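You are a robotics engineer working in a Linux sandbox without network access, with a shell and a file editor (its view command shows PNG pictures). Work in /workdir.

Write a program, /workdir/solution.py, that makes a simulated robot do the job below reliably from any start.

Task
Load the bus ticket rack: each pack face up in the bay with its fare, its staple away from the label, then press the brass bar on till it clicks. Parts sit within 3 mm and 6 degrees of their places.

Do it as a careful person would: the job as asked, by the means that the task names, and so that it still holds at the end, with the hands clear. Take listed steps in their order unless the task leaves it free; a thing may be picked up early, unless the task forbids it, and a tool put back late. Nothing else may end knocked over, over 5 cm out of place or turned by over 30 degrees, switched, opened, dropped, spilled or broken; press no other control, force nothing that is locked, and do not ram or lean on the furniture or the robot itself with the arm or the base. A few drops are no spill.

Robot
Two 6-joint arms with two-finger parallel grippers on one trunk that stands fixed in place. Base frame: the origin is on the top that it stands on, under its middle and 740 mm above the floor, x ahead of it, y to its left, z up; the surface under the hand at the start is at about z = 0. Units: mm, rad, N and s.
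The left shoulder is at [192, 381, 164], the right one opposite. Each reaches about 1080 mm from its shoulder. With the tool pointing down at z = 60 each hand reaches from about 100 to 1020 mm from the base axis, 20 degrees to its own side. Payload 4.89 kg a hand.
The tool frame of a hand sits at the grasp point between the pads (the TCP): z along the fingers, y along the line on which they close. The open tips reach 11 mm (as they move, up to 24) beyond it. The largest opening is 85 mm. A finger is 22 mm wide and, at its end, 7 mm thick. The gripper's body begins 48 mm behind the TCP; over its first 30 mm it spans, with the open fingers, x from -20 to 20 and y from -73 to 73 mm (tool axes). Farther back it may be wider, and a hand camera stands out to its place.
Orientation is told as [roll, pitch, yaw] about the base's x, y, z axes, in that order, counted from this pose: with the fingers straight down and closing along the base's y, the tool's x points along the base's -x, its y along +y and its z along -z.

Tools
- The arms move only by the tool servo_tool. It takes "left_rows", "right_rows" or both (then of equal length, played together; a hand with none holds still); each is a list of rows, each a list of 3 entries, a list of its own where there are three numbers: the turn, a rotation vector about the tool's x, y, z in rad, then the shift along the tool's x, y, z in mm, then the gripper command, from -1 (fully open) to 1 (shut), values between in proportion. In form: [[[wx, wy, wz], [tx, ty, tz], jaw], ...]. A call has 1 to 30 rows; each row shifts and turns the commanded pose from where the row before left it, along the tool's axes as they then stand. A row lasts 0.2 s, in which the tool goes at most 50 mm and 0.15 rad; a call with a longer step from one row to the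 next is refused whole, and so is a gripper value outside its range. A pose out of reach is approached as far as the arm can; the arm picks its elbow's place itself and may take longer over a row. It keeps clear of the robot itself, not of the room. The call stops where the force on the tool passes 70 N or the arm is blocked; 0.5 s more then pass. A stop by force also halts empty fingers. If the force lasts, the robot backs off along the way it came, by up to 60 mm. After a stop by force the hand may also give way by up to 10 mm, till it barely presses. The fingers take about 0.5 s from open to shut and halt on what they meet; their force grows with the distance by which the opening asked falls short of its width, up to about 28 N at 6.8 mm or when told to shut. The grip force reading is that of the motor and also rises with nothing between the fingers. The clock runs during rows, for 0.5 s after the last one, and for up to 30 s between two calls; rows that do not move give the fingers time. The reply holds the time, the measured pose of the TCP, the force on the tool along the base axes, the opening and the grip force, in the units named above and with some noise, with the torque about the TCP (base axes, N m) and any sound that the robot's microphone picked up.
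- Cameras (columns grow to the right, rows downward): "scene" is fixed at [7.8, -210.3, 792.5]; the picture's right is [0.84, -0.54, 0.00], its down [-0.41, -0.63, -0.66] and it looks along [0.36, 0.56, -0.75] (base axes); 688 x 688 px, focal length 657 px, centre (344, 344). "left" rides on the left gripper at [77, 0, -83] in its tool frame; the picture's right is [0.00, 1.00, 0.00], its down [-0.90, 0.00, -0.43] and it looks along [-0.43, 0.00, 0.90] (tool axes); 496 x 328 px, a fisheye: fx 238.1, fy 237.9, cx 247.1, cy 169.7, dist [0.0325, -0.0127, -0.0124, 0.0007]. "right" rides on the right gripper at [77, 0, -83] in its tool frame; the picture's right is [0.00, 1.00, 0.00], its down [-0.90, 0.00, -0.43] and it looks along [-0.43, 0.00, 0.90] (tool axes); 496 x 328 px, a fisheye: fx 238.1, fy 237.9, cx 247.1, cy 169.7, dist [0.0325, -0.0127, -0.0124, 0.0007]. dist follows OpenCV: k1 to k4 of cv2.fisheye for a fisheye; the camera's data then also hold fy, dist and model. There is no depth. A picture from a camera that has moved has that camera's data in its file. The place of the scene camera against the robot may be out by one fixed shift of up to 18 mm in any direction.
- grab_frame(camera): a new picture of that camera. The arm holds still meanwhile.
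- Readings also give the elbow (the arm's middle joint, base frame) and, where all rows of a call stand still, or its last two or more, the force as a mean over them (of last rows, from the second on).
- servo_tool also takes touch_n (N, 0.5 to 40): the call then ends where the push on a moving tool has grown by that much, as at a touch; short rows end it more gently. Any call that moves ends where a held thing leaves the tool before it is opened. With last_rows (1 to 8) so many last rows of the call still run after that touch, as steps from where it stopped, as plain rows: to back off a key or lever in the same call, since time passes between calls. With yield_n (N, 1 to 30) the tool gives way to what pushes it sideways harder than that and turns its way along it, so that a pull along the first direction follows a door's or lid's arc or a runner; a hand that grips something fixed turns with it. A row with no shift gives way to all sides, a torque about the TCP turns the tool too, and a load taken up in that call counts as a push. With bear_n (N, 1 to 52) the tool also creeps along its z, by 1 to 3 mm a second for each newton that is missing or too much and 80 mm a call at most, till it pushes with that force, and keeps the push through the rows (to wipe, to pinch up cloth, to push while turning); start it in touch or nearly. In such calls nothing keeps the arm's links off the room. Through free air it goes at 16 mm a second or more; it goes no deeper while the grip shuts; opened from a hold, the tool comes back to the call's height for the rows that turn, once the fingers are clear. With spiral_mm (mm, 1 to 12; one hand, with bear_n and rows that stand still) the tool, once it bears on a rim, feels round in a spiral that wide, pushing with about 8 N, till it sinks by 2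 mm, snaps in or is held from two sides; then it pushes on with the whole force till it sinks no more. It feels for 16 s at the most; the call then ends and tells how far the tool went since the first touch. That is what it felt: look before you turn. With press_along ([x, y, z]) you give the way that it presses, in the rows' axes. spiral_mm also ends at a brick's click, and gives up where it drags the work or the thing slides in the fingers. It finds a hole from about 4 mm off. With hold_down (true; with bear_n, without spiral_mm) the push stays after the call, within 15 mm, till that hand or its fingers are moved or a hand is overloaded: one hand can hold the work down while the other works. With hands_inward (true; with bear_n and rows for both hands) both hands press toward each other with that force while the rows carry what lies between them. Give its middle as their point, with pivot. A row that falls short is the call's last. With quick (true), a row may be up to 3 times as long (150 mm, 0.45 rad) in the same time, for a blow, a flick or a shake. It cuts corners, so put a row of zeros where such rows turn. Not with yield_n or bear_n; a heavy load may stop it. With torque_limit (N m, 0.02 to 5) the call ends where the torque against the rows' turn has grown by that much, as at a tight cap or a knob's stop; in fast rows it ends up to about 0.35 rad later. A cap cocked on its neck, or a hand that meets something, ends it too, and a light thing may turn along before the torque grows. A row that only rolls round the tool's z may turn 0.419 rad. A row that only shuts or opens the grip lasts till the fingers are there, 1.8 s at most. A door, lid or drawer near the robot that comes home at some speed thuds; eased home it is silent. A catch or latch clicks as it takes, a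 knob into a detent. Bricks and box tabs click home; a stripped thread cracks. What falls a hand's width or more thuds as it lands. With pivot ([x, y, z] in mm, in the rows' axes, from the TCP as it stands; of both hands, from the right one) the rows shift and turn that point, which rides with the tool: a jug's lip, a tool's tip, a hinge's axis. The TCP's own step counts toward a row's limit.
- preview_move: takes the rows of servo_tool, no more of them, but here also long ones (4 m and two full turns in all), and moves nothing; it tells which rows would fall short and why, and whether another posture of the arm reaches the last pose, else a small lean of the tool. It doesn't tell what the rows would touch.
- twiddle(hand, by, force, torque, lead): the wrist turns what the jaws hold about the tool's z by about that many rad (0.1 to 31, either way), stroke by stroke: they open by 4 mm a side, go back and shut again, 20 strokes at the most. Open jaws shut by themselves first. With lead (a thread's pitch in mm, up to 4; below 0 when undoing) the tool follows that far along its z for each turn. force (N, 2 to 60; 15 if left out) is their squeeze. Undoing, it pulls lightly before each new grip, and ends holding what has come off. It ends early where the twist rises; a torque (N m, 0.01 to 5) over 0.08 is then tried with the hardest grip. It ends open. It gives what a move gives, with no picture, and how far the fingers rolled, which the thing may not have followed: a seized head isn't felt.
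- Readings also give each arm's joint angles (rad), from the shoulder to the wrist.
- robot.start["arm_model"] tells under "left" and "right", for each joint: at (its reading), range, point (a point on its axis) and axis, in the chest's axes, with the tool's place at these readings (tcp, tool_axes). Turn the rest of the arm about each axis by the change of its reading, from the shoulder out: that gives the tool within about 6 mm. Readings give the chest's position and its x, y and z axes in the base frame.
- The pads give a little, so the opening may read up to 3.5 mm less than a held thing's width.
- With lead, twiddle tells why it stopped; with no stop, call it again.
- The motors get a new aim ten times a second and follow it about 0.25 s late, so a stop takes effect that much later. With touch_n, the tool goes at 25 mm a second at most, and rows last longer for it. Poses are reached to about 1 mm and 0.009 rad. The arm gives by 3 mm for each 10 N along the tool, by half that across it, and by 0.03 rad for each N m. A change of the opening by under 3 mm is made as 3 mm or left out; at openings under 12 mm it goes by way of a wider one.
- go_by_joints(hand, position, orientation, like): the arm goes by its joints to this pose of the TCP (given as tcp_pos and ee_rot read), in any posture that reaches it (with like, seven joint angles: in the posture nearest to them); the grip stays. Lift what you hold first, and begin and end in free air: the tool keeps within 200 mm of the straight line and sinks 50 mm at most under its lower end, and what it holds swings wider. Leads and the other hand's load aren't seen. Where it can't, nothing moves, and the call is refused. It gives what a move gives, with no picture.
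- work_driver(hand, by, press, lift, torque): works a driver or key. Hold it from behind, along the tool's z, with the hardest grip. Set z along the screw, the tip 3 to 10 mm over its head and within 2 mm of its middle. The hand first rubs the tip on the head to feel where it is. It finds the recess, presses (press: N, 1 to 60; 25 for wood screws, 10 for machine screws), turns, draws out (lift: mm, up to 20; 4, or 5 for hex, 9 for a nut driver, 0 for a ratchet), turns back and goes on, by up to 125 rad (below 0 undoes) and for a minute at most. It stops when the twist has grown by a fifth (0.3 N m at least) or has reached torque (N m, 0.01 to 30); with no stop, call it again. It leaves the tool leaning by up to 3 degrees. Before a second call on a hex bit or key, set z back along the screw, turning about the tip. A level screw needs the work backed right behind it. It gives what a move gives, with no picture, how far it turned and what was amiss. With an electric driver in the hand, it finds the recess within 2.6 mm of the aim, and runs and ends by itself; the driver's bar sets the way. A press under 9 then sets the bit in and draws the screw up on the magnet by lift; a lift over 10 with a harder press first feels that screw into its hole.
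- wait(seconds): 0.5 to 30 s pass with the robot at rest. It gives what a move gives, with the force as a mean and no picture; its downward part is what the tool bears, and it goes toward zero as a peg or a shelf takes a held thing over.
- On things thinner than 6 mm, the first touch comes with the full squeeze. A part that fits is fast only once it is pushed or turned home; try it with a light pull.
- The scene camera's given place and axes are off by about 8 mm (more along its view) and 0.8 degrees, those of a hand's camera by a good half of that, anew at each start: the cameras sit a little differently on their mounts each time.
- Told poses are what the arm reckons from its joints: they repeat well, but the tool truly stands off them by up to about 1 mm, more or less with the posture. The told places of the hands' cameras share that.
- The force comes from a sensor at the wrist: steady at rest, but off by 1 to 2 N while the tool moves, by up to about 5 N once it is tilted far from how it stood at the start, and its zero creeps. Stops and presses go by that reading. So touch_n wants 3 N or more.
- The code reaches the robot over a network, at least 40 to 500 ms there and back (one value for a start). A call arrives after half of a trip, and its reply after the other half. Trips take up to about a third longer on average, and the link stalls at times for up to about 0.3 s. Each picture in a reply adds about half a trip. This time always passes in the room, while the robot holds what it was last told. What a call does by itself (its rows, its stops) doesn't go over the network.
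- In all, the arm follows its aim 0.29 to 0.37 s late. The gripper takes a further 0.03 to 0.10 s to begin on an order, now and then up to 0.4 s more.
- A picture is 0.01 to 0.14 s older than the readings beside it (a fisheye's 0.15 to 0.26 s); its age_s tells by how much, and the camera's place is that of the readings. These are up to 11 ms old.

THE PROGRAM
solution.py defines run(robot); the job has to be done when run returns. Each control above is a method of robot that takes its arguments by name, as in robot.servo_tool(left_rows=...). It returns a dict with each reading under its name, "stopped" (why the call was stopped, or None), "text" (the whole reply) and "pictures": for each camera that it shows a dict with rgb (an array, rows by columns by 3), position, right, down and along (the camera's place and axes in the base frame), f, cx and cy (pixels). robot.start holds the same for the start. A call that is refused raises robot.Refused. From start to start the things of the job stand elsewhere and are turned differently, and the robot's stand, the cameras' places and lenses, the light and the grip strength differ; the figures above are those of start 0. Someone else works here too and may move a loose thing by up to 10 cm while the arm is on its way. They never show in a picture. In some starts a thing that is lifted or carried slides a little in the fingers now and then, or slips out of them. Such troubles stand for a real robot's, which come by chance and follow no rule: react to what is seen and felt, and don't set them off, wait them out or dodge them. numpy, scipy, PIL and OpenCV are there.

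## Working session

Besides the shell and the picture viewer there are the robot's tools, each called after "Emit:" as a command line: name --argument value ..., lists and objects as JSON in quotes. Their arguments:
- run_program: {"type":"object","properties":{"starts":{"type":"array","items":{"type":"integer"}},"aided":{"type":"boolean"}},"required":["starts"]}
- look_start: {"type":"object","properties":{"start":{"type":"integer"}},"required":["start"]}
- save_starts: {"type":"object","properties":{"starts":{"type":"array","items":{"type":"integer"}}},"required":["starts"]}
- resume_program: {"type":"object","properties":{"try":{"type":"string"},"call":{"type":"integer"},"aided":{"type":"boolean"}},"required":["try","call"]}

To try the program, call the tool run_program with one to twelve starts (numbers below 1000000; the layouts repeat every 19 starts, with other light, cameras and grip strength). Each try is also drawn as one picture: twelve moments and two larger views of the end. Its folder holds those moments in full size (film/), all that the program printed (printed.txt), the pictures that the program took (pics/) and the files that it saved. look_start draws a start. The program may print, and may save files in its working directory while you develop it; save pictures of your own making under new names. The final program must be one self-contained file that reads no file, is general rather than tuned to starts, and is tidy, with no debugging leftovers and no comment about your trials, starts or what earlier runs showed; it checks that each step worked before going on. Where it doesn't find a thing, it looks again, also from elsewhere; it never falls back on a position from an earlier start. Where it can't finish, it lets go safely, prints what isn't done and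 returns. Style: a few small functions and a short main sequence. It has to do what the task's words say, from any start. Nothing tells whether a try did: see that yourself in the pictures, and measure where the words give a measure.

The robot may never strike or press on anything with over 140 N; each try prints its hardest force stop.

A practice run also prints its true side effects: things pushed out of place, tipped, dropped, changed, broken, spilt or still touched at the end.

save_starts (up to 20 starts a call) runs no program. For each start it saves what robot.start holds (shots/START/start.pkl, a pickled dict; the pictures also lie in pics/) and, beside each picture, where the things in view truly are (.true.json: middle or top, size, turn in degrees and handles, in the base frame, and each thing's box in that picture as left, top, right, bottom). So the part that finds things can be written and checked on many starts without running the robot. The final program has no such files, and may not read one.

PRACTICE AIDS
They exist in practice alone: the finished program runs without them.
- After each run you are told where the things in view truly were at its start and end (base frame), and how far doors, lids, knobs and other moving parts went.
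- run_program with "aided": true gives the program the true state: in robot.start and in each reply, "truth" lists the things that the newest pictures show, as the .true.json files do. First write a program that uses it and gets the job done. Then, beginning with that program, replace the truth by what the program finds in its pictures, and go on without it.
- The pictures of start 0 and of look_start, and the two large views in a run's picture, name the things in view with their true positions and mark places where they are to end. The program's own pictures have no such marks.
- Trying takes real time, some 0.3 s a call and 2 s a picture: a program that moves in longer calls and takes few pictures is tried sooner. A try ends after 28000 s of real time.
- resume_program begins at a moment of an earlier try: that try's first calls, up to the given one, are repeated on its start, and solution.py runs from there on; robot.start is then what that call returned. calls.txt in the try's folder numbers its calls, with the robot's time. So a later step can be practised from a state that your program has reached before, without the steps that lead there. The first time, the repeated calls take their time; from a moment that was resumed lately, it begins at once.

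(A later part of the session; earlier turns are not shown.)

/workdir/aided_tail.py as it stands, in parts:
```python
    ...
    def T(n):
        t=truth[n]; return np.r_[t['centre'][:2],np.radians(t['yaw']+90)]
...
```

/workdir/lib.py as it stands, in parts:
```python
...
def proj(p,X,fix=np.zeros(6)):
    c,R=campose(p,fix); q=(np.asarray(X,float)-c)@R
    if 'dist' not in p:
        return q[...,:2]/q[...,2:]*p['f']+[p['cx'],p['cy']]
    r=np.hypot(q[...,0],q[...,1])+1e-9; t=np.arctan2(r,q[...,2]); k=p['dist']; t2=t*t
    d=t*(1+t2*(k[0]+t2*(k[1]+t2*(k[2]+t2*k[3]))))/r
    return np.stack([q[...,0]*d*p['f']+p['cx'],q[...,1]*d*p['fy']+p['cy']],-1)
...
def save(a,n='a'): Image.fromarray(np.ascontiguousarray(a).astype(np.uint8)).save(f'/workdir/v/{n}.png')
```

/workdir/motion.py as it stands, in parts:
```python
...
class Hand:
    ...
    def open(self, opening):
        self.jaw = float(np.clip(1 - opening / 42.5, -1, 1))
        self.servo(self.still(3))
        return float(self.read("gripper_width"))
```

```bash
cd /workdir && cat aided_tail.py && cat lib.py
```

```text
import pickle
COL=['cream','yellow','purple','orange','green','blue']
def run(robot):
    log=[]
    try: job(robot,log)
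    finally: pickle.dump(log,open('log.pkl','wb'))
def job(robot,log):
    H={s:Hand(robot,s) for s in('left','right')}
    truth={}
    def upd(r):
        for t in r['truth']: truth[t['name']]=t
    upd(robot.start)
    def T(n):
        t=truth[n]; return np.r_[t['centre'][:2],np.radians(t['yaw']+90)]
    def snap(h,tag):
        r=robot.grab_frame(camera=h.side); upd(r)
        log.append(dict(tag=tag,side=h.side,pic={k:v for k,v in r['pictures'][h.side].items() if k!='rgb'},reply={k:v for k,v in h.reply.items() if k not in('truth','pictures')},truth={k:v for k,v in truth.items()}))
    def show(n): t=truth[n]; print('      true',t['centre'],t['yaw'],t['tilt'],t['foot_top_z'])
    def say(h,t):
        print(f"{h.reply['time']:.0f}",t,h.read('tcp_pos'),np.degrees(h.read('ee_rot')).round(1),h.read('wrist_force'),h.read('moment'),h.read('gripper_width'),[l[:200] for l in h.reply['text'].split('\n') if not l.startswith(('left','right','chest','time')) and 'changed by as much' not in l])
    def arc(h,heading,z):
        d=h.pose[:2]-h.base; r0=np.hypot(*d); a0=np.arctan2(d[1],d[0]); 
        a0=wrap(a0-h.sign*.8)+h.sign*.8
        n=int(abs(heading-a0)/.15)+2
        P=[np.r_[h.base+(r0+(400-r0)*k)*unit(a0+(heading-a0)*k),z,h.pose[3]+(heading-a0)*k,0] for k in np.linspace(0,1,n)]
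        ok=h.move(*P); ok or say(h,'arc miss')
    state={'h':None}
    def use(s):
        if state['h']==s: return H[s]
        L,R=H['left'],H['right']
        if s=='right':
            if state['h']: L.to_height(150); L.move([400,480,250,L.heading(np.r_[400,480,0,0,0]),0])
            arc(L,2.4,max(250,L.pose[2]))
        else:
            R.to_height(150); R.move([330,-300,250,0,0])
            arc(L,0.2,250)
        state['h']=s
        h=H[s]
        h.move([390,210,200,0,0]); snap(h,'rack0')
        rk=T('ticket rack'); f=0 if abs(wrap(rk[2]))<1.6 else np.pi
        for x,y,z,a in [(20,0,90,0),(15,100,75,0),(15,-100,75,0),(0,-60,90,np.pi),(0,0,110,np.pi/2),(0,0,110,-np.pi/2)]:
            ok=h.move(np.r_[rk[:2]+x*unit(rk[2]+f)+y*unit(rk[2]+f+np.pi/2),z,rk[2]+f+a,0]); snap(h,'cal')
            if not ok: say(h,'cal miss')
        return h
    h=use('right')
    for x,y in [(300,-20),(300,130),(310,280),(330,410)]:
        ok=h.move([x,y,170,np.pi/2,0]); snap(h,'survey')
        if not ok: say(h,'survey miss')
    def grasp_pose(p,yaw,lean,w,off=0):
        t=tip_reach(w); e=unit(yaw)
        z=t*np.cos(lean)+11*abs(np.sin(lean))+(5 if lean==0 and w==32 else 2)
        return np.r_[p[:2]+e*(off+t*np.sin(lean)-7.7*np.sin(2*lean)),z,yaw,lean]
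    def up(p,d=56): return p+[0,0,d,0,0]
    def go(h,p):
        ok=h.go(p)
        if not ok: say(h,'go miss '+h.why)
        return ok
    def plan(h,p):
        d=p[:2]-H['left'].base; away=np.arctan2(d[1],d[0])
        C=[(p[2]+f,0,32,0) for f in(0,np.pi)]
        for skew in (0,.25):
          for lean in np.radians([-20,20,35,50]):
            for k in sorted(range(4),key=lambda k:abs(wrap(p[2]+k*np.pi/2-away)))[:2]:
                a=p[2]+k*np.pi/2; a+=np.clip(wrap(away-a),-skew,skew)
                C.append((a+(np.pi if lean<0 else 0),lean,64 if k%2 else 32,np.sign(lean)*(5 if k%2 else 12)))
        for n,c in enumerate(C):
            g=grasp_pose(p,*c)
            if h.route(up(g),g):
                if n: print('  candidate',n,np.degrees(c[:2]).round(),c[2:])
                return c
    for i,col in enumerate(COL):
        name=col+' ticket pack'
        for attempt in range(4):
            p=T(name)
            h=use('right' if np.hypot(*(p[:2]-H['right'].base))<902 else 'left')
            h.open(45)
            c=plan(h,p)
            print(name,p[:2],h.side)
            if c is None: break
            h.open(c[2]+(13 if c[1]==0 else 19))
            go(h,up(grasp_pose(p,*c))); snap(h,'hover '+col)
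            if np.hypot(*(T(name)-p)[:2])>3: print('MOVED',truth[name]); continue
            g=grasp_pose(p,*c)
            ok=h.move(g,touch_n=6); w=h.open(0); say(h,f'grip {ok}')
            h.move(up(g))
            if c[1]!=0:
                snap(h,'lifted '+col)
                spots=[np.array([x,y]) for x in range(180,290,10) for y in range(0,260,10)]
                oth=[T(k+' ticket pack')[:2] for k in COL if k!=col]
                s=max(spots,key=lambda s:min(min(np.hypot(*(s-o)) for o in oth),T('ticket rack')[0]-s[0]-25))
                g2=grasp_pose(s,*c); go(h,up(g2)); h.move(up(g2,-2),touch_n=4); say(h,'set down'); h.open(c[2]+(13 if c[1]==0 else 19)); h.move(up(g2)); snap(h,'moved '+col); show(name); continue
            rk=T('ticket rack'); bay=rk[:2]+7.75*unit(rk[2])+(125-50*i)*unit(rk[2]+np.pi/2)
            b=np.r_[bay,g[2]+20,rk[2]+c[0]-p[2],0]
            go(h,up(b,36)); snap(h,'held '+col); say(h,'held'); show(name)
            if h.read('gripper_width')<25: print('LOST'); continue
            b[2]=h.read('tcp_pos')[2]-truth[name]['centre'][2]+27
            h.move(up(b,7))
            h.move(up(b,-3),touch_n=4,step=1); say(h,f'touch want {b[:3].round(1)}')
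            if h.read('tcp_pos')[2]>b[2]+1.8:
                h.servo(h.still(4),bear_n=8); h.resync(); say(h,'bear')
            if h.read('tcp_pos')[2]>b[2]+1.8:
                h.servo(h.still(3),bear_n=8,spiral_mm=3); h.resync(); say(h,'spiral')
            h.open(40); h.move(up(b,36)); snap(h,'placed '+col); show(name)
            break
    h=use('right'); h.open(36)
    for attempt in range(3):
        p=T('keeper bar'); p[2]=wrap(2*p[2])/2
        g=np.r_[p[:2],31.3,p[2],0]
        go(h,up(g,55)); snap(h,'hover bar')
        if np.hypot(*(T('keeper bar')-p)[:2])>3: print('MOVED',truth['keeper bar']); continue
        ok=h.move(g,touch_n=6); h.open(0); say(h,f'grip {ok}')
        h.move(up(g,61))
        rk=T('ticket rack'); b=np.r_[rk[:2]+21.75*unit(rk[2]),g[2]+34,wrap(2*rk[2])/2,0]
        h.move(up(b,27)); snap(h,'held bar'); say(h,'held'); show('keeper bar')
        h.move(up(b,17))
        h.move(up(b,-2),touch_n=4,step=1); say(h,'touch'); 
        for F in (10,20,30):
            h.servo(h.still(8),bear_n=F); say(h,f'bear {F}')
        h.resync(); 
        h.open(36); h.move(up(b,40)); snap(h,'placed bar'); show('keeper bar')
        break
    h.move([380,200,150,0,0]); snap(h,'end')
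import numpy as np, cv2, pickle, json
from scipy.spatial.transform import Rotation as Rot
from PIL import Image
R0=np.diag([-1.,1,-1])
def campose(p,fix=np.zeros(6)):
    R=np.array([p['right'],p['down'],p['along']],float).T
    u,_,vt=np.linalg.svd(R); R=u@vt
    return np.array(p['position'],float)+R@fix[:3], R@Rot.from_rotvec(fix[3:]).as_matrix()
def proj(p,X,fix=np.zeros(6)):
    c,R=campose(p,fix); q=(np.asarray(X,float)-c)@R
    if 'dist' not in p:
        return q[...,:2]/q[...,2:]*p['f']+[p['cx'],p['cy']]
    r=np.hypot(q[...,0],q[...,1])+1e-9; t=np.arctan2(r,q[...,2]); k=p['dist']; t2=t*t
    d=t*(1+t2*(k[0]+t2*(k[1]+t2*(k[2]+t2*k[3]))))/r
    return np.stack([q[...,0]*d*p['f']+p['cx'],q[...,1]*d*p['fy']+p['cy']],-1)
def rect(p,c,yaw,z,hx,hy,res=0.5,fix=np.zeros(6)):
    u,v=np.meshgrid(np.arange(-hx,hx+1e-6,res),np.arange(hy,-hy-1e-6,-res))
    cs,sn=np.cos(yaw),np.sin(yaw)
    X=np.stack([c[0]+cs*u-sn*v,c[1]+sn*u+cs*v,u*0+z],-1)
    m=proj(p,X,fix).astype(np.float32)
    return cv2.remap(p['rgb'],m[...,0],m[...,1],cv2.INTER_CUBIC)
def save(a,n='a'): Image.fromarray(np.ascontiguousarray(a).astype(np.uint8)).save(f'/workdir/v/{n}.png')
```

```bash
cd /workdir && grep -n MOVED runs/008*/printed.txt | cut -c1-300; echo; sed -n 1,200p runs/008_start36/printed.txt | cut -c1-260
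```

```text
cream ticket pack [133.   3.] right
60 grip True [133.3   3.   29. ] [-0.2  0.  -8.9] [-0.1 -0.5  0.6] [ 0.07 -0.02  0.02] 0.0 []
65 held [349.5 324.5  84.7] [ 0.3  0.1 10. ] [ 0.5 -0.8 -0.1] [0.12 0.06 0.  ] 0.0 []
      true [100.0, -48.0, 7.0] -102.0 0 [0.0, 14.0]
LOST
cream ticket pack [100. -48.] right
77 grip True [ 99.2 -48.   28.8] [  0.    0.2 -12. ] [ 0.3 -0.5  0.7] [0.06 0.06 0.02] 32.0 []
82 held [349.7 324.9  85.2] [0.1 0.  9.8] [ 0.1 -1.2  0.3] [0.18 0.01 0.01] 32.0 []
      true [350.0, 325.0, 64.0] -80.0 0 [57.0, 71.0]
87 touch want [348.9 325.4  48.2] [350.  325.2  48.5] [0.1 0.1 9.8] [ 0.  -0.8  0.8] [0.11 0.   0.01] 32.0 []
      true [351.0, 326.0, 27.0] -80.0 0 [20.0, 34.0]
yellow ticket pack [322. 516.] left
153 grip True [321.4 515.9  28.7] [  0.   -0.2 149.1] [ 0.7 -0.2  0.1] [0.02 0.09 0.  ] 32.0 []
160 held [357.  276.2  84.7] [-0.1 -0.2  9.8] [0.3 0.  0. ] [0.   0.04 0.  ] 32.0 []
      true [357.0, 276.0, 60.0] -80.0 1 [53.0, 68.0]
164 touch want [357.6 276.2  51.7] [358.  276.   54.1] [-0.2 -0.2  9.8] [ 1.2 -0.3 -0.7] [ 0.    0.09 -0.02] 32.0 []
166 bear [358.5 275.9  51.4] [ 0.   0.2 10. ] [ 0.1 -0.9  9. ] [-0.22  0.16 -0.03] 32.0 []
      true [358.0, 276.0, 27.0] -80.0 0 [20.0, 34.0]
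purple ticket pack [230. 114.] right
218 grip True [230.2 114.3  28.5] [ -0.1  -0.1 -93.8] [-0.1 -0.9  0. ] [0.13 0.   0.  ] 32.0 []
226 held [366.4 226.7  84.9] [ 0.2 -0.2  9.8] [ 0.  -1.5 -0.4] [0.19 0.01 0.  ] 32.0 []
      true [367.0, 227.0, 64.0] -80.0 0 [56.0, 71.0]
229 touch want [366.3 227.   47.9] [366.6 226.6  51. ] [ 0.2 -0.2  9.8] [ 0.  -1.3  0.3] [ 0.2  -0.01  0.01] 32.0 []
230 bear [366.8 226.7  50.9] [ 0.1 -0.2  9.8] [-1.  -2.4  6.5] [0.09 0.02 0.01] 32.0 []
237 spiral [368.4 223.6  51.2] [ 0.9 -0.3  9.4] [-0.4  0.4  1.4] [ 0.   -0.02  0.01] 32.0 ['the right tool went since the first touch: [1.8, -3.3, 0.3]', 'stopped in row 3 (right hand): it sank and bears again, or is held from two sides; the commanded pose is 
      true [369.0, 224.0, 27.0] -81.0 0 [20.0, 34.0]
  candidate 2 [484. -20.] (32, np.float64(-12.0))
orange ticket pack [187. 379.] right
255 grip True [195.6 366.4  27.8] [ 1.00e-01 -2.01e+01  1.24e+02] [-0.6  0.  -1.4] [ 0.09 -0.07  0.  ] 32.0 []
263 set down [200.  -12.2  28.3] [ -0.5 -19.8 124.2] [-0.4 -0.8  0.3] [ 0.19 -0.05 -0.03] 32.0 []
      true [192.0, 0.0, 7.0] 34.0 0 [0.0, 14.0]
orange ticket pack [192.   0.] right
277 grip True [191.9   0.   28. ] [-1.00e-01  0.00e+00  1.24e+02] [-1.2 -0.9 -0.1] [ 0.15 -0.17  0.01] 32.0 []
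281 go miss every row is in reach [309.9 170.5  83.7] [ 0.  -0.2 98.3] [ 0.  -0.7  0.4] [0.1  0.01 0.  ] 0.0 ['stopped in row 10 (right hand): the held thing left the tool; the commanded pose is now the measured one']
281 held [309.9 170.5  83.7] [ 0.  -0.2 98.3] [ 0.  -0.7  0.4] [0.1  0.01 0.  ] 0.0 ['stopped in row 10 (right hand): the held thing left the tool; the commanded pose is now the measured one']
      true [272.0, 156.0, 7.0] -159.0 180 [0.0, 14.0]
LOST
orange ticket pack [272. 156.] right
296 grip True [272.  156.1  28. ] [ -0.1   0.  -68.9] [ 0.  -0.9  0.2] [0.12 0.   0.01] 32.0 []
302 held [376.8 175.8  84. ] [-0.1  0.   9. ] [-0.4 -0.5 -0.7] [ 0.09 -0.06  0.01] 32.0 []
      true [377.0, 176.0, 63.0] -81.0 180 [56.0, 70.0]
306 touch want [376.6 175.5  48. ] [376.5 175.6  48. ] [-0.1  0.   9. ] [ 0.1 -0.8  0.2] [ 0.1  -0.01  0.03] 32.0 []
      true [377.0, 176.0, 27.0] -81.0 180 [20.0, 34.0]
green ticket pack [105. 123.] right
322 grip True [105.1 122.8  28.1] [1.000e-01 0.000e+00 1.009e+02] [-0.1 -1.2  0. ] [ 0.15 -0.01  0.01] 32.0 []
329 held [384.3 126.7  84. ] [ 0.  -0.2  9. ] [ 0.3 -0.1 -0.6] [0.   0.05 0.  ] 32.0 []
      true [384.0, 127.0, 63.0] -81.0 0 [56.0, 70.0]
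333 touch want [384.4 126.1  48. ] [384.2 126.5  51.3] [ 0.  -0.2  9. ] [ 0.5 -1.7  0.5] [0.2  0.02 0.02] 32.0 []
334 bear [384.3 126.4  48.1] [ 0.  -0.1  9.1] [-0.4 -2.9  5.2] [0.15 0.11 0.06] 32.0 []
      true [384.0, 126.0, 27.0] -81.0 0 [20.0, 34.0]
blue ticket pack [231. 225.] right
351 grip True [231.2 225.3  27.7] [ -0.2   0.  -62.8] [ 0.1 -1.6 -0.1] [0.25 0.01 0.01] 32.0 []
358 held [392.6  76.6  83.2] [0.2 0.  9. ] [-0.2 -1.2 -0.4] [ 0.17 -0.01  0.  ] 32.0 []
      true [392.0, 77.0, 61.0] -81.0 0 [54.0, 69.0]
362 touch want [392.2  76.8  49.2] [392.4  76.7  49. ] [0.2 0.  9. ] [-0.3 -0.4  0.3] [ 0.06 -0.03  0.01] 32.0 []
      true [392.0, 77.0, 27.0] -81.0 0 [20.0, 34.0]
374 grip True [471.6 259.7  31.3] [-0.2 -0.1  0.8] [-0.8 -0.5  0.1] [ 0.26 -0.06  0.02] 17.9 []
378 held [386.6 202.3  92.4] [0.2 0.3 9.1] [-0.7 -1.1 -1.5] [ 0.17 -0.07 -0.02] 17.9 []
      true [386.0, 202.0, 72.0] -81.0 1 [60.0, 84.0]
384 touch [386.7 202.6  67. ] [-0.3  0.   9.1] [ 0.  -0.4 -1.3] [ 0.   -0.03  0.02] 17.9 []
386 bear 10 [387.  202.9  66.7] [-0.2 -0.1  9.1] [-2.6 -3.1  8.7] [ 0.02 -0.09  0.03] 17.9 []
388 bear 20 [386.8 202.9  66.4] [-0.1 -0.1  9.1] [-3.7 -5.4 17.2] [0.04 0.   0.  ] 17.9 []
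391 bear 30 [386.8 202.3  63.7] [ 0.  -0.1  9.1] [-5.4 -9.  27.6] [0.06 0.12 0.02] 17.9 ['heard: snap']
      true [386.0, 202.0, 46.0] -81.0 0 [35.0, 57.0]
```

```bash
cd /workdir && cat ba.py; ls runs runs/008_start36 runs/008_start36/pics | head -100
```

```text
from lib import *
from scipy.optimize import least_squares
from scipy.ndimage import map_coordinates
import sys
o=pickle.load(open('runs/004_start0/out.pkl','rb'))
V=[p for t,p,r in o[2:]]
names=['Lu0','Lu1','Lv0','Lv1','Tu','Tv','Bw','Bv0','Bv1','pitch','Bu','gL','gT','gB','zoff']
d0=np.array([-155,155,-48,-28,174,51.5,17,-26,40,50,0,0,0,0,0.])
def box(u0,u1,v0,v1,nu,nv,k):
    E=[]
    for t in (np.arange(nu)+.5)/nu:
        u=u0+2+t*(u1-u0-4); E+= [(u,v0,0,-1,k),(u,v1,0,1,k)]
    for t in (np.arange(nv)+.5)/nv:
        v=v0+2+t*(v1-v0-4); E+= [(u0,v,-1,0,k),(u1,v,1,0,k)]
    return E
def model(d):
    E=box(d[0],d[1],d[2],d[3],50,5,0)+box(-d[4],d[4],-d[5],d[5],50,20,1)
    for k in range(6):
        c=(k-2.5)*d[9]+d[10]; E+=box(c-d[6],c+d[6],d[7],d[8],5,9,2)
    return np.array(E)
def world(E,q,z):
    c,s=np.cos(q[2]),np.sin(q[2]); R=np.array([[c,-s],[s,c]])
    P=np.c_[E[:,:2]@R.T+q[:2],np.full(len(E),z)]; N=np.c_[E[:,2:4]@R.T,np.zeros(len(E))]
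    return P,N
def measure(p,fix,q,d,reach):
    E=model(d); P,N=world(E,q,24+d[14]); T=np.c_[-N[:,1],N[:,0],N[:,2]]
    a=proj(p,P,fix); t=proj(p,P+T,fix)-a; t/=np.linalg.norm(t,axis=1)[:,None]; n=np.c_[t[:,1],-t[:,0]]
    n*=np.sign(((proj(p,P+N,fix)-a)*n).sum(1))[:,None]
    wall=((proj(p,P-[0,0,4],fix)-a)*n).sum(1)
    s=np.arange(-reach-1,reach+1.01,.25)
    g=a[:,None,None]+s[None,:,None,None]*n[:,None,None]+np.array([-2,-1,0,1,2.])[None,None,:,None]*t[:,None,None]
    im=p['rgb'].astype(float)
    pr=np.stack([map_coordinates(im[...,c],[g[...,1],g[...,0]],order=3).mean(2) for c in range(3)],-1)
    lum=pr.mean(2); dl=lum[:,6:]-lum[:,:-6]; ss=s[3:-3]
    red=pr[...,0]-pr[...,1]; dr=red[:,6:]-red[:,:-6]
    k=E[:,4]
    sc=np.where((k==0)[:,None],-dl,np.where((k==1)[:,None],-dr,dl))
    i=sc[:,1:-1].argmax(1)+1; r=np.arange(len(i)); y0,y1,y2=sc[r,i-1],sc[r,i],sc[r,i+1]
    off=ss[i]+.25*np.clip((y0-y2)/(2*(y0-2*y1+y2)-1e-9),-1,1)
    ok=(y1>6)&(y1>=y0)&(y1>=y2)&(np.hypot(a[:,0]-247,a[:,1]-170)<235)&(a[:,1]>6)&(a[:,1]<322)&(lum.min(1)>12)
    ok&=~((a[:,1]>205)&(np.abs(a[:,0]-247)>60))
    ok&=(k==0)|((k==1)&(wall<-0.5))|((k==2)&(wall<-2))
    return np.where(ok)[0],(a+off[:,None]*n)[ok],n[ok]
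x=np.r_[np.zeros(6),373,225,np.radians(-87),d0]
def res(x,M):
    E=model(x[9:]); P,_=world(E,x[6:9],24+x[23]); out=[]
    for p,(i,m,n) in zip(V,M):
        out.append(((m-proj(p,P[i],x[:6]))*n).sum(1)-x[20:23][E[i,4].astype(int)])
    return out
for it,reach in enumerate((8,6,4,3,2,2,2)):
    M=[measure(p,x[:6],x[6:9],x[9:],reach) for p in V]
    w=np.r_[np.full(3,.1),np.full(3,50),0,0,0,np.full(14,100 if it<2 else .1),1000]
    x0=np.r_[np.zeros(9),d0]
    x=least_squares(lambda x:np.r_[np.concatenate(res(x,M)),w*(x-x0)],x,loss='soft_l1',f_scale=.3,x_scale='jac').x
r=res(x,M); print('fix',x[:3].round(2),np.degrees(x[3:6]).round(2),'rack',x[6:8].round(2),np.degrees(x[8]).round(2)); print(dict(zip(names,x[9:].round(2).tolist())))
E=model(x[9:])
for k in range(3):
    a=np.concatenate([ri[E[m[0],4]==k] for ri,m in zip(r,M)]); print(k,len(a),np.median(abs(a)).round(3))
for j,(p,(i,m,n)) in enumerate(zip(V,M)):
    f=lambda q:((m-proj(p,world(E,q,24)[0][i],x[:6]))*n).sum(1)-x[20:23][E[i,4].astype(int)]
    q=least_squares(f,x[6:9],loss='soft_l1',f_scale=.3,x_scale='jac').x
    print(o[j+2][0],len(i),np.median(abs(r[j])).round(2),(q-x[6:9])[:2].round(2),np.degrees(q[2]-x[8]).round(2))
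np.save('ba.npy',x)
runs:
002_start18
003_start0
004_start0
005_start1
006_start0
007_start0
008_start19
008_start20
008_start22
008_start30
008_start32
008_start36

runs/008_start36:
calls.txt
film
film.png
log.pkl
pics
printed.txt
solution.py

runs/008_start36/pics:
000_left.json
000_left.png
000_right.json
000_right.png
000_scene.json
000_scene.png
004_right.json
004_right.png
006_right.json
006_right.png
009_right.json
009_right.png
011_right.json
011_right.png
014_right.json
014_right.png
016_right.json
016_right.png
019_right.json
019_right.png
022_right.json
022_right.png
024_right.json
024_right.png
026_right.json
026_right.png
029_right.json
029_right.png
036_right.json
036_right.png
043_right.json
043_right.png
051_right.json
051_right.png
059_right.json
059_right.png
065_right.json
065_right.png
073_left.json
073_left.png
076_left.json
076_left.png
078_left.json
078_left.png
080_left.json
080_left.png
083_left.json
083_left.png
087_left.json
087_left.png
090_left.json
090_left.png
098_left.json
098_left.png
105_left.json
105_left.png
112_left.json
112_left.png
120_right.json
120_right.png
122_right.json
122_right.png
124_right.json
124_right.png
126_right.json
126_right.png
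129_right.json
129_right.png
131_right.json
131_right.png
133_right.json
133_right.png
140_right.json
140_right.png
147_right.json
147_right.png
```

```bash
cd /workdir && cat > ds.py <<'E'
import pickle,glob,os,numpy as np
from PIL import Image
def load(run):
    log=pickle.load(open(f'/workdir/runs/{run}/log.pkl','rb'))
    fs=sorted(f for f in glob.glob(f'/workdir/runs/{run}/pics/*.png') if not os.path.basename(f).startswith('000'))
    assert len(fs)==len(log),(len(fs),len(log))
    for e,f in zip(log,fs):
        e['pic']=dict(e['pic'],rgb=np.array(Image.open(f).convert('RGB'))); e['file']=f
    return log
RUNS=['006_start0']+[f'008_start{s}' for s in (19,20,22,30,32,36)]
E
python3 -c "
from ds import *
for r in RUNS:
    L=load(r); print(r,len(L))
    last={}
    for e in L:
        for n,t in e['truth'].items():
            if n in last and np.hypot(*(np.array(t['centre'][:2])-last[n]))>8 and not e['tag'].startswith(('held','lifted','moved')): print('  ',e['tag'],n,last[n],t['centre'])
            last[n]=np.array(t['centre'][:2])
L=load('008_start36')
print([ (i,e['tag']) for i,e in enumerate(L)])
print(L[11]['truth']['cream ticket pack'], L[11]['pic'].keys())
"
sed -n 30,45p runs/008_start36/calls.txt | cut -c1-200; for s in 19 20 22 30 32; do echo $s; grep -c . runs/008_start$s/printed.txt; grep -n "LOST\|miss" runs/008_start$s/printed.txt | cut -c1-250; done
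```

```text
006_start0 47
   cal letter u block [ 260. -175.] [260.0, -112.0, 12.0]
   cal letter u block [ 260. -112.] [260.0, -175.0, 12.0]
   cal letter u block [ 260. -175.] [260.0, -112.0, 12.0]
   survey letter u block [ 260. -112.] [260.0, -175.0, 12.0]
   survey letter u block [ 260. -175.] [260.0, -112.0, 12.0]
   rack0 letter u block [ 260. -112.] [260.0, -175.0, 12.0]
   cal leaflet [618. 213.] [639.0, -330.0, 133.0]
   cal letter u block [ 260. -175.] [260.0, -112.0, 12.0]
   cal leaflet [ 639. -330.] [618.0, 213.0, 133.0]
   cal letter u block [ 260. -112.] [260.0, -175.0, 12.0]
   cal leaflet [618. 213.] [639.0, -330.0, 133.0]
   cal letter u block [ 260. -175.] [260.0, -112.0, 12.0]
   rack0 leaflet [ 639. -330.] [618.0, 213.0, 133.0]
   rack0 letter u block [ 260. -112.] [260.0, -175.0, 12.0]
   cal letter u block [ 260. -175.] [260.0, -112.0, 12.0]
   cal letter u block [ 260. -112.] [260.0, -175.0, 12.0]
   cal letter u block [ 260. -175.] [260.0, -112.0, 12.0]
   hover purple letter u block [ 260. -112.] [260.0, -175.0, 12.0]
   end letter u block [ 260. -112.] [260.0, -175.0, 12.0]
008_start19 38
   survey letter u block [ 260. -175.] [260.0, -112.0, 12.0]
   hover cream letter u block [ 260. -112.] [260.0, -175.0, 12.0]
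   rack0 letter u block [ 260. -175.] [260.0, -112.0, 12.0]
   cal leaflet [618. 213.] [639.0, -330.0, 133.0]
   cal leaflet [ 639. -330.] [618.0, 213.0, 133.0]
   cal leaflet [618. 213.] [639.0, -330.0, 133.0]
   hover yellow leaflet [ 639. -330.] [618.0, 213.0, 133.0]
   rack0 leaflet [ 639. -330.] [618.0, 213.0, 133.0]
   rack0 letter u block [ 260. -112.] [260.0, -175.0, 12.0]
008_start20 36
   cal letter u block [ 260. -175.] [260.0, -112.0, 12.0]
   cal letter u block [ 260. -112.] [260.0, -175.0, 12.0]
   cal letter u block [ 260. -175.] [260.0, -112.0, 12.0]
   survey letter u block [ 260. -112.] [260.0, -175.0, 12.0]
   survey letter u block [ 260. -175.] [260.0, -112.0, 12.0]
   hover cream letter u block [ 260. -112.] [260.0, -175.0, 12.0]
   hover yellow letter u block [ 260. -175.] [260.0, -112.0, 12.0]
   hover purple letter u block [ 260. -112.] [260.0, -175.0, 12.0]
   end letter u block [ 260. -112.] [260.0, -175.0, 12.0]
008_start22 38
   survey letter u block [ 260. -175.] [260.0, -112.0, 12.0]
   hover yellow letter u block [ 260. -112.] [260.0, -175.0, 12.0]
   hover purple letter u block [ 260. -112.] [260.0, -175.0, 12.0]
   hover blue letter u block [ 260. -175.] [260.0, -112.0, 12.0]
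008_start30 38
   cal letter u block [ 260. -162.] [260.0, -225.0, 12.0]
   cal letter u block [ 260. -225.] [260.0, -162.0, 12.0]
   survey letter u block [ 260. -162.] [260.0, -225.0, 12.0]
   hover blue letter u block [ 260. -162.] [260.0, -225.0, 12.0]
008_start32 36
   survey letter u block [ 260. -175.] [260.0, -112.0, 12.0]
   hover yellow letter u block [ 260. -112.] [260.0, -175.0, 12.0]
   hover purple letter u block [ 260. -112.] [260.0, -175.0, 12.0]
008_start36 54
   cal letter u block [ 260. -175.] [260.0, -112.0, 12.0]
   cal letter u block [ 260. -112.] [260.0, -175.0, 12.0]
   survey letter u block [ 260. -175.] [260.0, -112.0, 12.0]
   hover cream letter u block [ 260. -112.] [260.0, -175.0, 12.0]
   rack0 letter u block [ 260. -175.] [260.0, -112.0, 12.0]
   cal letter u block [ 260. -112.] [260.0, -175.0, 12.0]
   cal letter u block [ 260. -175.] [260.0, -112.0, 12.0]
   hover yellow leaflet [622. 134.] [639.0, -330.0, 133.0]
   rack0 letter u block [ 260. -112.] [260.0, -175.0, 12.0]
   cal letter u block [ 260. -175.] [260.0, -112.0, 12.0]
   cal letter u block [ 260. -112.] [260.0, -175.0, 12.0]
   hover bar letter u block [ 260. -175.] [260.0, -112.0, 12.0]
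[(0, 'rack0'), (1, 'cal'), (2, 'cal'), (3, 'cal'), (4, 'cal'), (5, 'cal'), (6, 'cal'), (7, 'survey'), (8, 'survey'), (9, 'survey'), (10, 'survey'), (11, 'hover cream'), (12, 'held cream'), (13, 'hover cream'), (14, 'held cream'), (15, 'placed cream'), (16, 'rack0'), (17, 'cal'), (18, 'cal'), (19, 'cal'), (20, 'cal'), (21, 'cal'), (22, 'cal'), (23, 'hover yellow'), (24, 'held yellow'), (25, 'placed yellow'), (26, 'rack0'), (27, 'cal'), (28, 'cal'), (29, 'cal'), (30, 'cal'), (31, 'cal'), (32, 'cal'), (33, 'hover purple'), (34, 'held purple'), (35, 'placed purple'), (36, 'hover orange'), (37, 'lifted orange'), (38, 'moved orange'), (39, 'hover orange'), (40, 'held orange'), (41, 'hover orange'), (42, 'held orange'), (43, 'placed orange'), (44, 'hover green'), (45, 'held green'), (46, 'placed green'), (47, 'hover blue'), (48, 'held blue'), (49, 'placed blue'), (50, 'hover bar'), (51, 'held bar'), (52, 'placed bar'), (53, 'end')]
{'name': 'cream ticket pack', 'centre': [133.0, 3.0, 7.0], 'size': [32.0, 64.0, 14.0], 'yaw': -99.0, 'tilt': 0, 'foot_top_z': [0.0, 14.0]} dict_keys(['position', 'right', 'down', 'along', 'f', 'cx', 'cy', 'fy', 'dist', 'model', 'age_s', 'rgb'])
30 58.3 s servo_tool
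31 59.8 s servo_tool
32 61.4 s servo_tool
33 61.5 s preview_move
34 64.7 s servo_tool
35 64.8 s grab_frame
36 66.6 s servo_tool
37 66.8 s preview_move
38 68.1 s servo_tool
39 68.3 s preview_move
40 71.8 s servo_tool
41 72.0 s grab_frame
42 75.4 s servo_tool
43 77.0 s servo_tool
44 78.5 s servo_tool
45 78.7 s preview_move
19
54
30:258 go miss right hand would fall short: row 3 (row 3: the arm would meet the robot's body; short by 12.0 mm and 0.017 rad; no clear posture reaches the last pose from here; it does with the tool turned by [0.052, 0.244, 0.087] rad about the base 
20
54
22
58
11:LOST
30
54
11:LOST
32
58
```

```bash
cd /workdir && sed -n 6,18p runs/008_start22/printed.txt | cut -c1-220; echo; sed -n 6,14p runs/008_start30/printed.txt | cut -c1-220; tail -12 runs/008_start30/printed.txt | cut -c1-260; python3 -c "
from ds import *
from lib import *
L=load('008_start36')
a=[L[i]['pic']['rgb'] for i in (7,11,13,14,41,42)]
save(np.vstack([np.hstack(a[:2]),np.hstack(a[2:4]),np.hstack(a[4:])]))
"
```

```text
      true [393.0, 353.0, 27.0] -91.0 0 [20.0, 34.0]
yellow ticket pack [167. 216.] right
97 grip True [166.5 216.4  28.2] [ -0.2   0.  -84.3] [-0.3 -0.6  0.3] [ 0.08 -0.05  0.04] 0.0 []
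104 held [391.8 303.2  83.9] [-0.2 -0.3 -1. ] [-0.6 -0.5 -0.1] [ 0.04 -0.11  0.02] 0.0 []
      true [130.0, 261.0, 7.0] -176.0 0 [0.0, 14.0]
LOST
yellow ticket pack [130. 261.] right
122 grip True [129.6 261.3  28.8] [ -0.2  -0.1 -85.8] [-0.6 -0.5  0.5] [ 0.08 -0.11  0.02] 32.1 []
130 held [392.  302.8  84.8] [ 0.   0.1 -1.3] [-1.  -0.3 -0.5] [ 0.02 -0.16  0.01] 32.1 []
      true [393.0, 303.0, 60.0] -91.0 0 [53.0, 67.0]
135 touch want [392.1 302.9  51.8] [392.1 303.2  55. ] [ 0.2 -0.1 -0.9] [-0.7 -0.7  0.7] [ 0.03 -0.08  0.01] 32.1 []
137 bear [391.8 303.2  51.6] [ 0.1 -0.2 -1. ] [-1.3 -1.5  1.8] [ 0.06 -0.16 -0.01] 32.1 []
      true [393.0, 303.0, 27.0] -91.0 0 [20.0, 34.0]

      true [362.0, 38.0, 27.0] 91.0 0 [20.0, 34.0]
yellow ticket pack [256. 297.] right
112 grip True [256.8 296.8  27.5] [-1.000e-01  0.000e+00 -1.712e+02] [ 0.3 -0.3  0.2] [0.06 0.05 0.01] 0.0 []
117 held [361.1  86.6  83.8] [   0.    0. -179.] [-0.4 -0.1 -0.1] [ 0.04 -0.05 -0.01] 0.0 []
      true [265.0, 347.0, 7.0] 117.0 0 [0.0, 14.0]
LOST
yellow ticket pack [265. 347.] right
132 grip True [265.2 346.8  28.3] [ 1.000e-01  0.000e+00 -1.531e+02] [-0.1 -0.1  0.4] [ 0.03 -0.01  0.  ] 32.0 []
137 held [361.   87.3  83.9] [   0.3   -0.3 -178.8] [ 0.  -0.1 -0.6] [ 0.06 -0.01  0.  ] 32.0 []
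320 held [355.6 286.6  85.1] [ 1.000e-01  0.000e+00 -1.791e+02] [-0.2 -0.3 -0.3] [ 0.06 -0.05  0.02] 32.0 []
      true [356.0, 287.0, 64.0] 91.0 1 [57.0, 71.0]
325 touch want [357.1 286.8  48.1] [357.3 286.7  48.6] [  -0.2    0.2 -179.1] [-0.3 -0.2  0.8] [ 0.08 -0.06 -0.01] 32.0 []
      true [357.0, 287.0, 27.0] 91.0 0 [20.0, 34.0]
347 grip True [481.1 102.8  31.8] [0.  0.  2.8] [-0.6 -1.1  0.2] [ 0.03 -0.06  0.01] 17.9 []
351 held [345.2 161.9  91.8] [ 0.  -0.1  1.2] [ 0.1 -0.1  0.2] [0.04 0.   0.  ] 0.0 []
      true [488.0, 105.0, 11.0] 93.0 0 [0.0, 22.0]
359 touch [345.2 161.8  63.7] [ 0.  -0.1  0.7] [0.1 0.  0.5] [ 0.03  0.   -0.01] 0.0 []
361 bear 10 [345.9 162.2  51.4] [ 0.  -0.2  0.7] [-2.  -2.8  9.5] [-0.05  0.    0.01] 0.0 []
364 bear 20 [346.1 162.3  51.2] [ 0.2 -0.3  0.7] [-2.5 -3.2 19.9] [-0.04  0.02  0.  ] 0.0 []
367 bear 30 [346.2 162.4  51.1] [ 0.2 -0.3  0.8] [-4.6 -5.8 29.4] [-0.09  0.07  0.03] 0.0 []
      true [488.0, 105.0, 11.0] 93.0 0 [0.0, 22.0]
```

View /workdir/v/a.png

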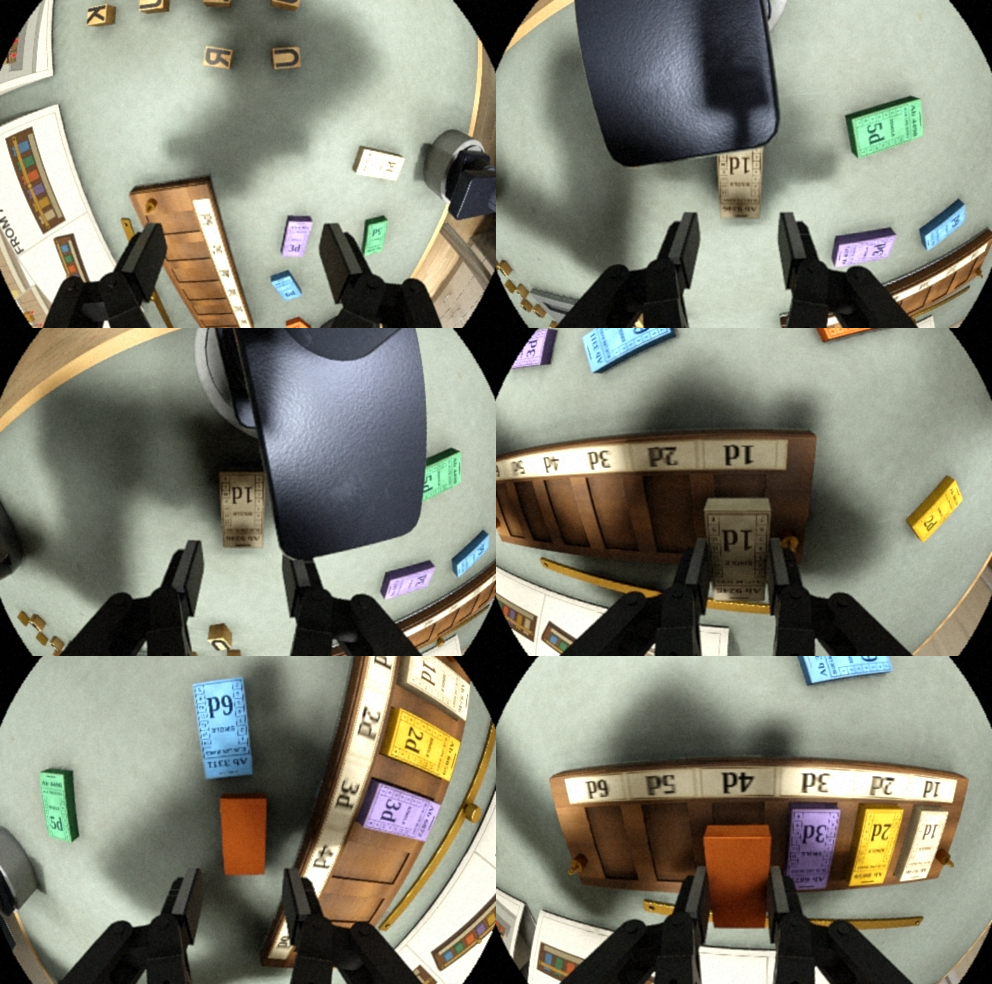

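```bash
cd /workdir && ls runs/008_start36/film
```

```text
00_0s.png
01_22s.png
02_55s.png
03_72s.png
04_96s.png
05_119s.png
06_154s.png
07_185s.png
08_237s.png
09_278s.png
10_349s.png
11_397s.png
```

View /workdir/runs/008_start36/film.png

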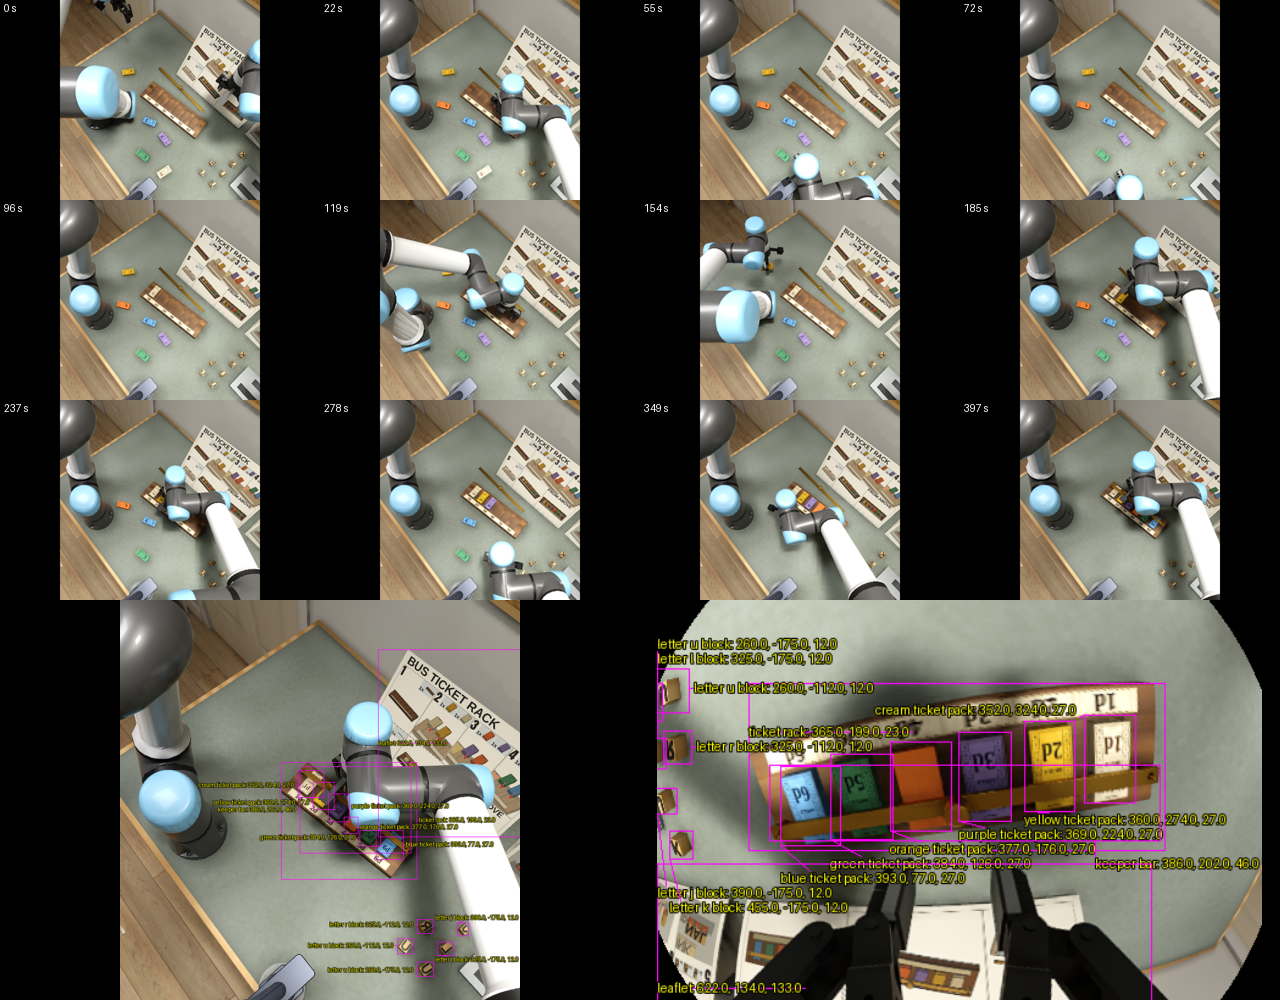

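```bash
cd /workdir
cat > t.py <<'E'
from ds import *
from lib import *
import matplotlib
E
python3 t.py 2>&1 | tail -1
cat > t.py <<'E'
from ds import *
from lib import *
COL=['cream','yellow','purple','orange','green','blue']
rows=[]
for r in RUNS:
    L=load(r)
    for e in L:
        if e['tag'] not in('survey','rack0','cal') and not e['tag'].startswith('hover'): continue
        p=e['pic']; im=p['rgb']
        def med(t,hx,hy,z,ox=0):
            a=np.radians(t['yaw']+90); u,v=np.meshgrid(np.linspace(-hx,hx,21)+ox,np.linspace(-hy,hy,11))
            X=np.stack([t['centre'][0]+u*np.cos(a)-v*np.sin(a),t['centre'][1]+u*np.sin(a)+v*np.cos(a),u*0+z],-1)
            m=proj(p,X).reshape(-1,2)
            ok=(np.hypot(m[:,0]-247,m[:,1]-170)<235)&(m[:,1]>2)&(m[:,1]<325)&~((m[:,1]>205)&(abs(m[:,0]-247)>30))
            if ok.mean()<.9: return None
            c=im[m[ok,1].round().astype(int),m[ok,0].round().astype(int)].astype(float)
            l=c.sum(1); return np.median(c[l>=np.median(l)],0)
        g=np.stack(np.meshgrid(np.arange(120,300,8.),np.arange(-80,330,8.),[0.]),-1).reshape(-1,3); m=proj(p,g)
        ok=(np.hypot(m[:,0]-247,m[:,1]-170)<235)&(m[:,1]>2)&(m[:,1]<205)
        if ok.sum()<150: continue
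        c=im[m[ok,1].round().astype(int),m[ok,0].round().astype(int)].astype(float)+4
        tab=np.median(np.log(c)-np.log(c).mean(1,keepdims=True),0); tl=np.median(c.mean(1))
        rows.append((r,e['side'],'table',np.exp(tab)*tl-4,tab))
        for n in COL:
            t=e['truth'].get(n+' ticket pack')
            if t and t['centre'][2]==7:
                c=med(t,24,10,14)
                if c is not None: rows.append((r,e['side'],n,c,tab))
        t=e['truth']['ticket rack']
        for n,a in (('wood',(3,40,24,-20)),('label',(4,60,24,-39))):
            c=med(t,*a)
            if c is not None: rows.append((r,e['side'],n,c,tab))
        c=med(e['truth']['keeper bar'],2,80,5)
        if c is not None: rows.append((r,e['side'],'brass',c,tab))
pickle.dump(rows,open('v/col.pkl','wb'))
img=np.full((900,900,3),30,np.uint8)
for n in ['table']+COL+['wood','label','brass']:
    A=[]
    for r,s,k,c,tab in rows:
        if k!=n: continue
        l=np.log(c+4)-tab; q=np.exp(l); q/=q.sum(); A.append(q)
        cv2.circle(img,(int(450+(q[0]-q[1])*700),int(450-(q[2]-1/3)*1200)),3,tuple(int(x) for x in c),-1)
    A=np.array(A); print(n,len(A),np.percentile(A,[5,50,95],axis=0).round(3).T.tolist())
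save(img)
for r in RUNS:
  for s in('left','right'):
    A=np.array([np.r_[x[4],x[3].mean()] for x in rows if x[0]==r and x[1]==s and x[2]=='table'])
    if len(A): print(r,s,A.mean(0).round(3),A.std(0).round(3))
E
python3 t.py
```

```text
ModuleNotFoundError: No module named 'matplotlib'
table 136 [[0.333, 0.333, 0.333], [0.333, 0.333, 0.333], [0.333, 0.333, 0.333]]
cream 30 [[0.333, 0.346, 0.378], [0.319, 0.328, 0.334], [0.29, 0.325, 0.348]]
yellow 28 [[0.405, 0.481, 0.526], [0.378, 0.385, 0.395], [0.089, 0.133, 0.216]]
purple 28 [[0.321, 0.325, 0.338], [0.26, 0.272, 0.296], [0.364, 0.405, 0.416]]
orange 43 [[0.472, 0.523, 0.604], [0.287, 0.307, 0.332], [0.109, 0.168, 0.2]]
green 30 [[0.25, 0.263, 0.271], [0.395, 0.406, 0.423], [0.322, 0.333, 0.338]]
blue 39 [[0.211, 0.239, 0.258], [0.32, 0.326, 0.347], [0.396, 0.437, 0.464]]
wood 77 [[0.382, 0.45, 0.51], [0.3, 0.31, 0.328], [0.188, 0.239, 0.295]]
label 54 [[0.328, 0.356, 0.378], [0.319, 0.33, 0.333], [0.291, 0.313, 0.351]]
brass 25 [[0.359, 0.499, 0.515], [0.334, 0.36, 0.368], [0.124, 0.141, 0.303]]
006_start0 left [ 3.80000e-02  3.90000e-02 -7.60000e-02  1.59921e+02] [2.000e-03 2.000e-03 3.000e-03 1.993e+01]
006_start0 right [ 6.40000e-02  3.40000e-02 -9.80000e-02  1.52919e+02] [2.0000e-03 2.0000e-03 3.0000e-03 1.9949e+01]
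008_start19 left [-2.00000e-03  4.20000e-02 -3.90000e-02  1.84039e+02] [2.0000e-03 1.0000e-03 2.0000e-03 1.7426e+01]
008_start19 right [ 9.00000e-03  4.20000e-02 -5.00000e-02  1.77739e+02] [2.0000e-03 2.0000e-03 3.0000e-03 2.2451e+01]
008_start20 right [ 7.00000e-02  5.80000e-02 -1.28000e-01  1.13818e+02] [1.6000e-02 7.0000e-03 2.4000e-02 2.5564e+01]
008_start22 right [ 5.20000e-02  3.50000e-02 -8.60000e-02  1.61183e+02] [2.0000e-03 2.0000e-03 4.0000e-03 1.8415e+01]
008_start30 right [-1.00000e-03  3.10000e-02 -3.00000e-02  1.37051e+02] [6.0000e-03 3.0000e-03 9.0000e-03 2.6132e+01]
008_start32 right [ 3.40000e-02  5.50000e-02 -8.80000e-02  1.54141e+02] [6.0000e-03 5.0000e-03 1.1000e-02 2.9269e+01]
008_start36 left [ 3.10000e-02  3.90000e-02 -7.00000e-02  1.58803e+02] [1.0000e-03 2.0000e-03 3.0000e-03 2.0282e+01]
008_start36 right [ 3.00000e-03  4.90000e-02 -5.10000e-02  1.73877e+02] [4.0000e-03 3.0000e-03 7.0000e-03 3.0767e+01]
```

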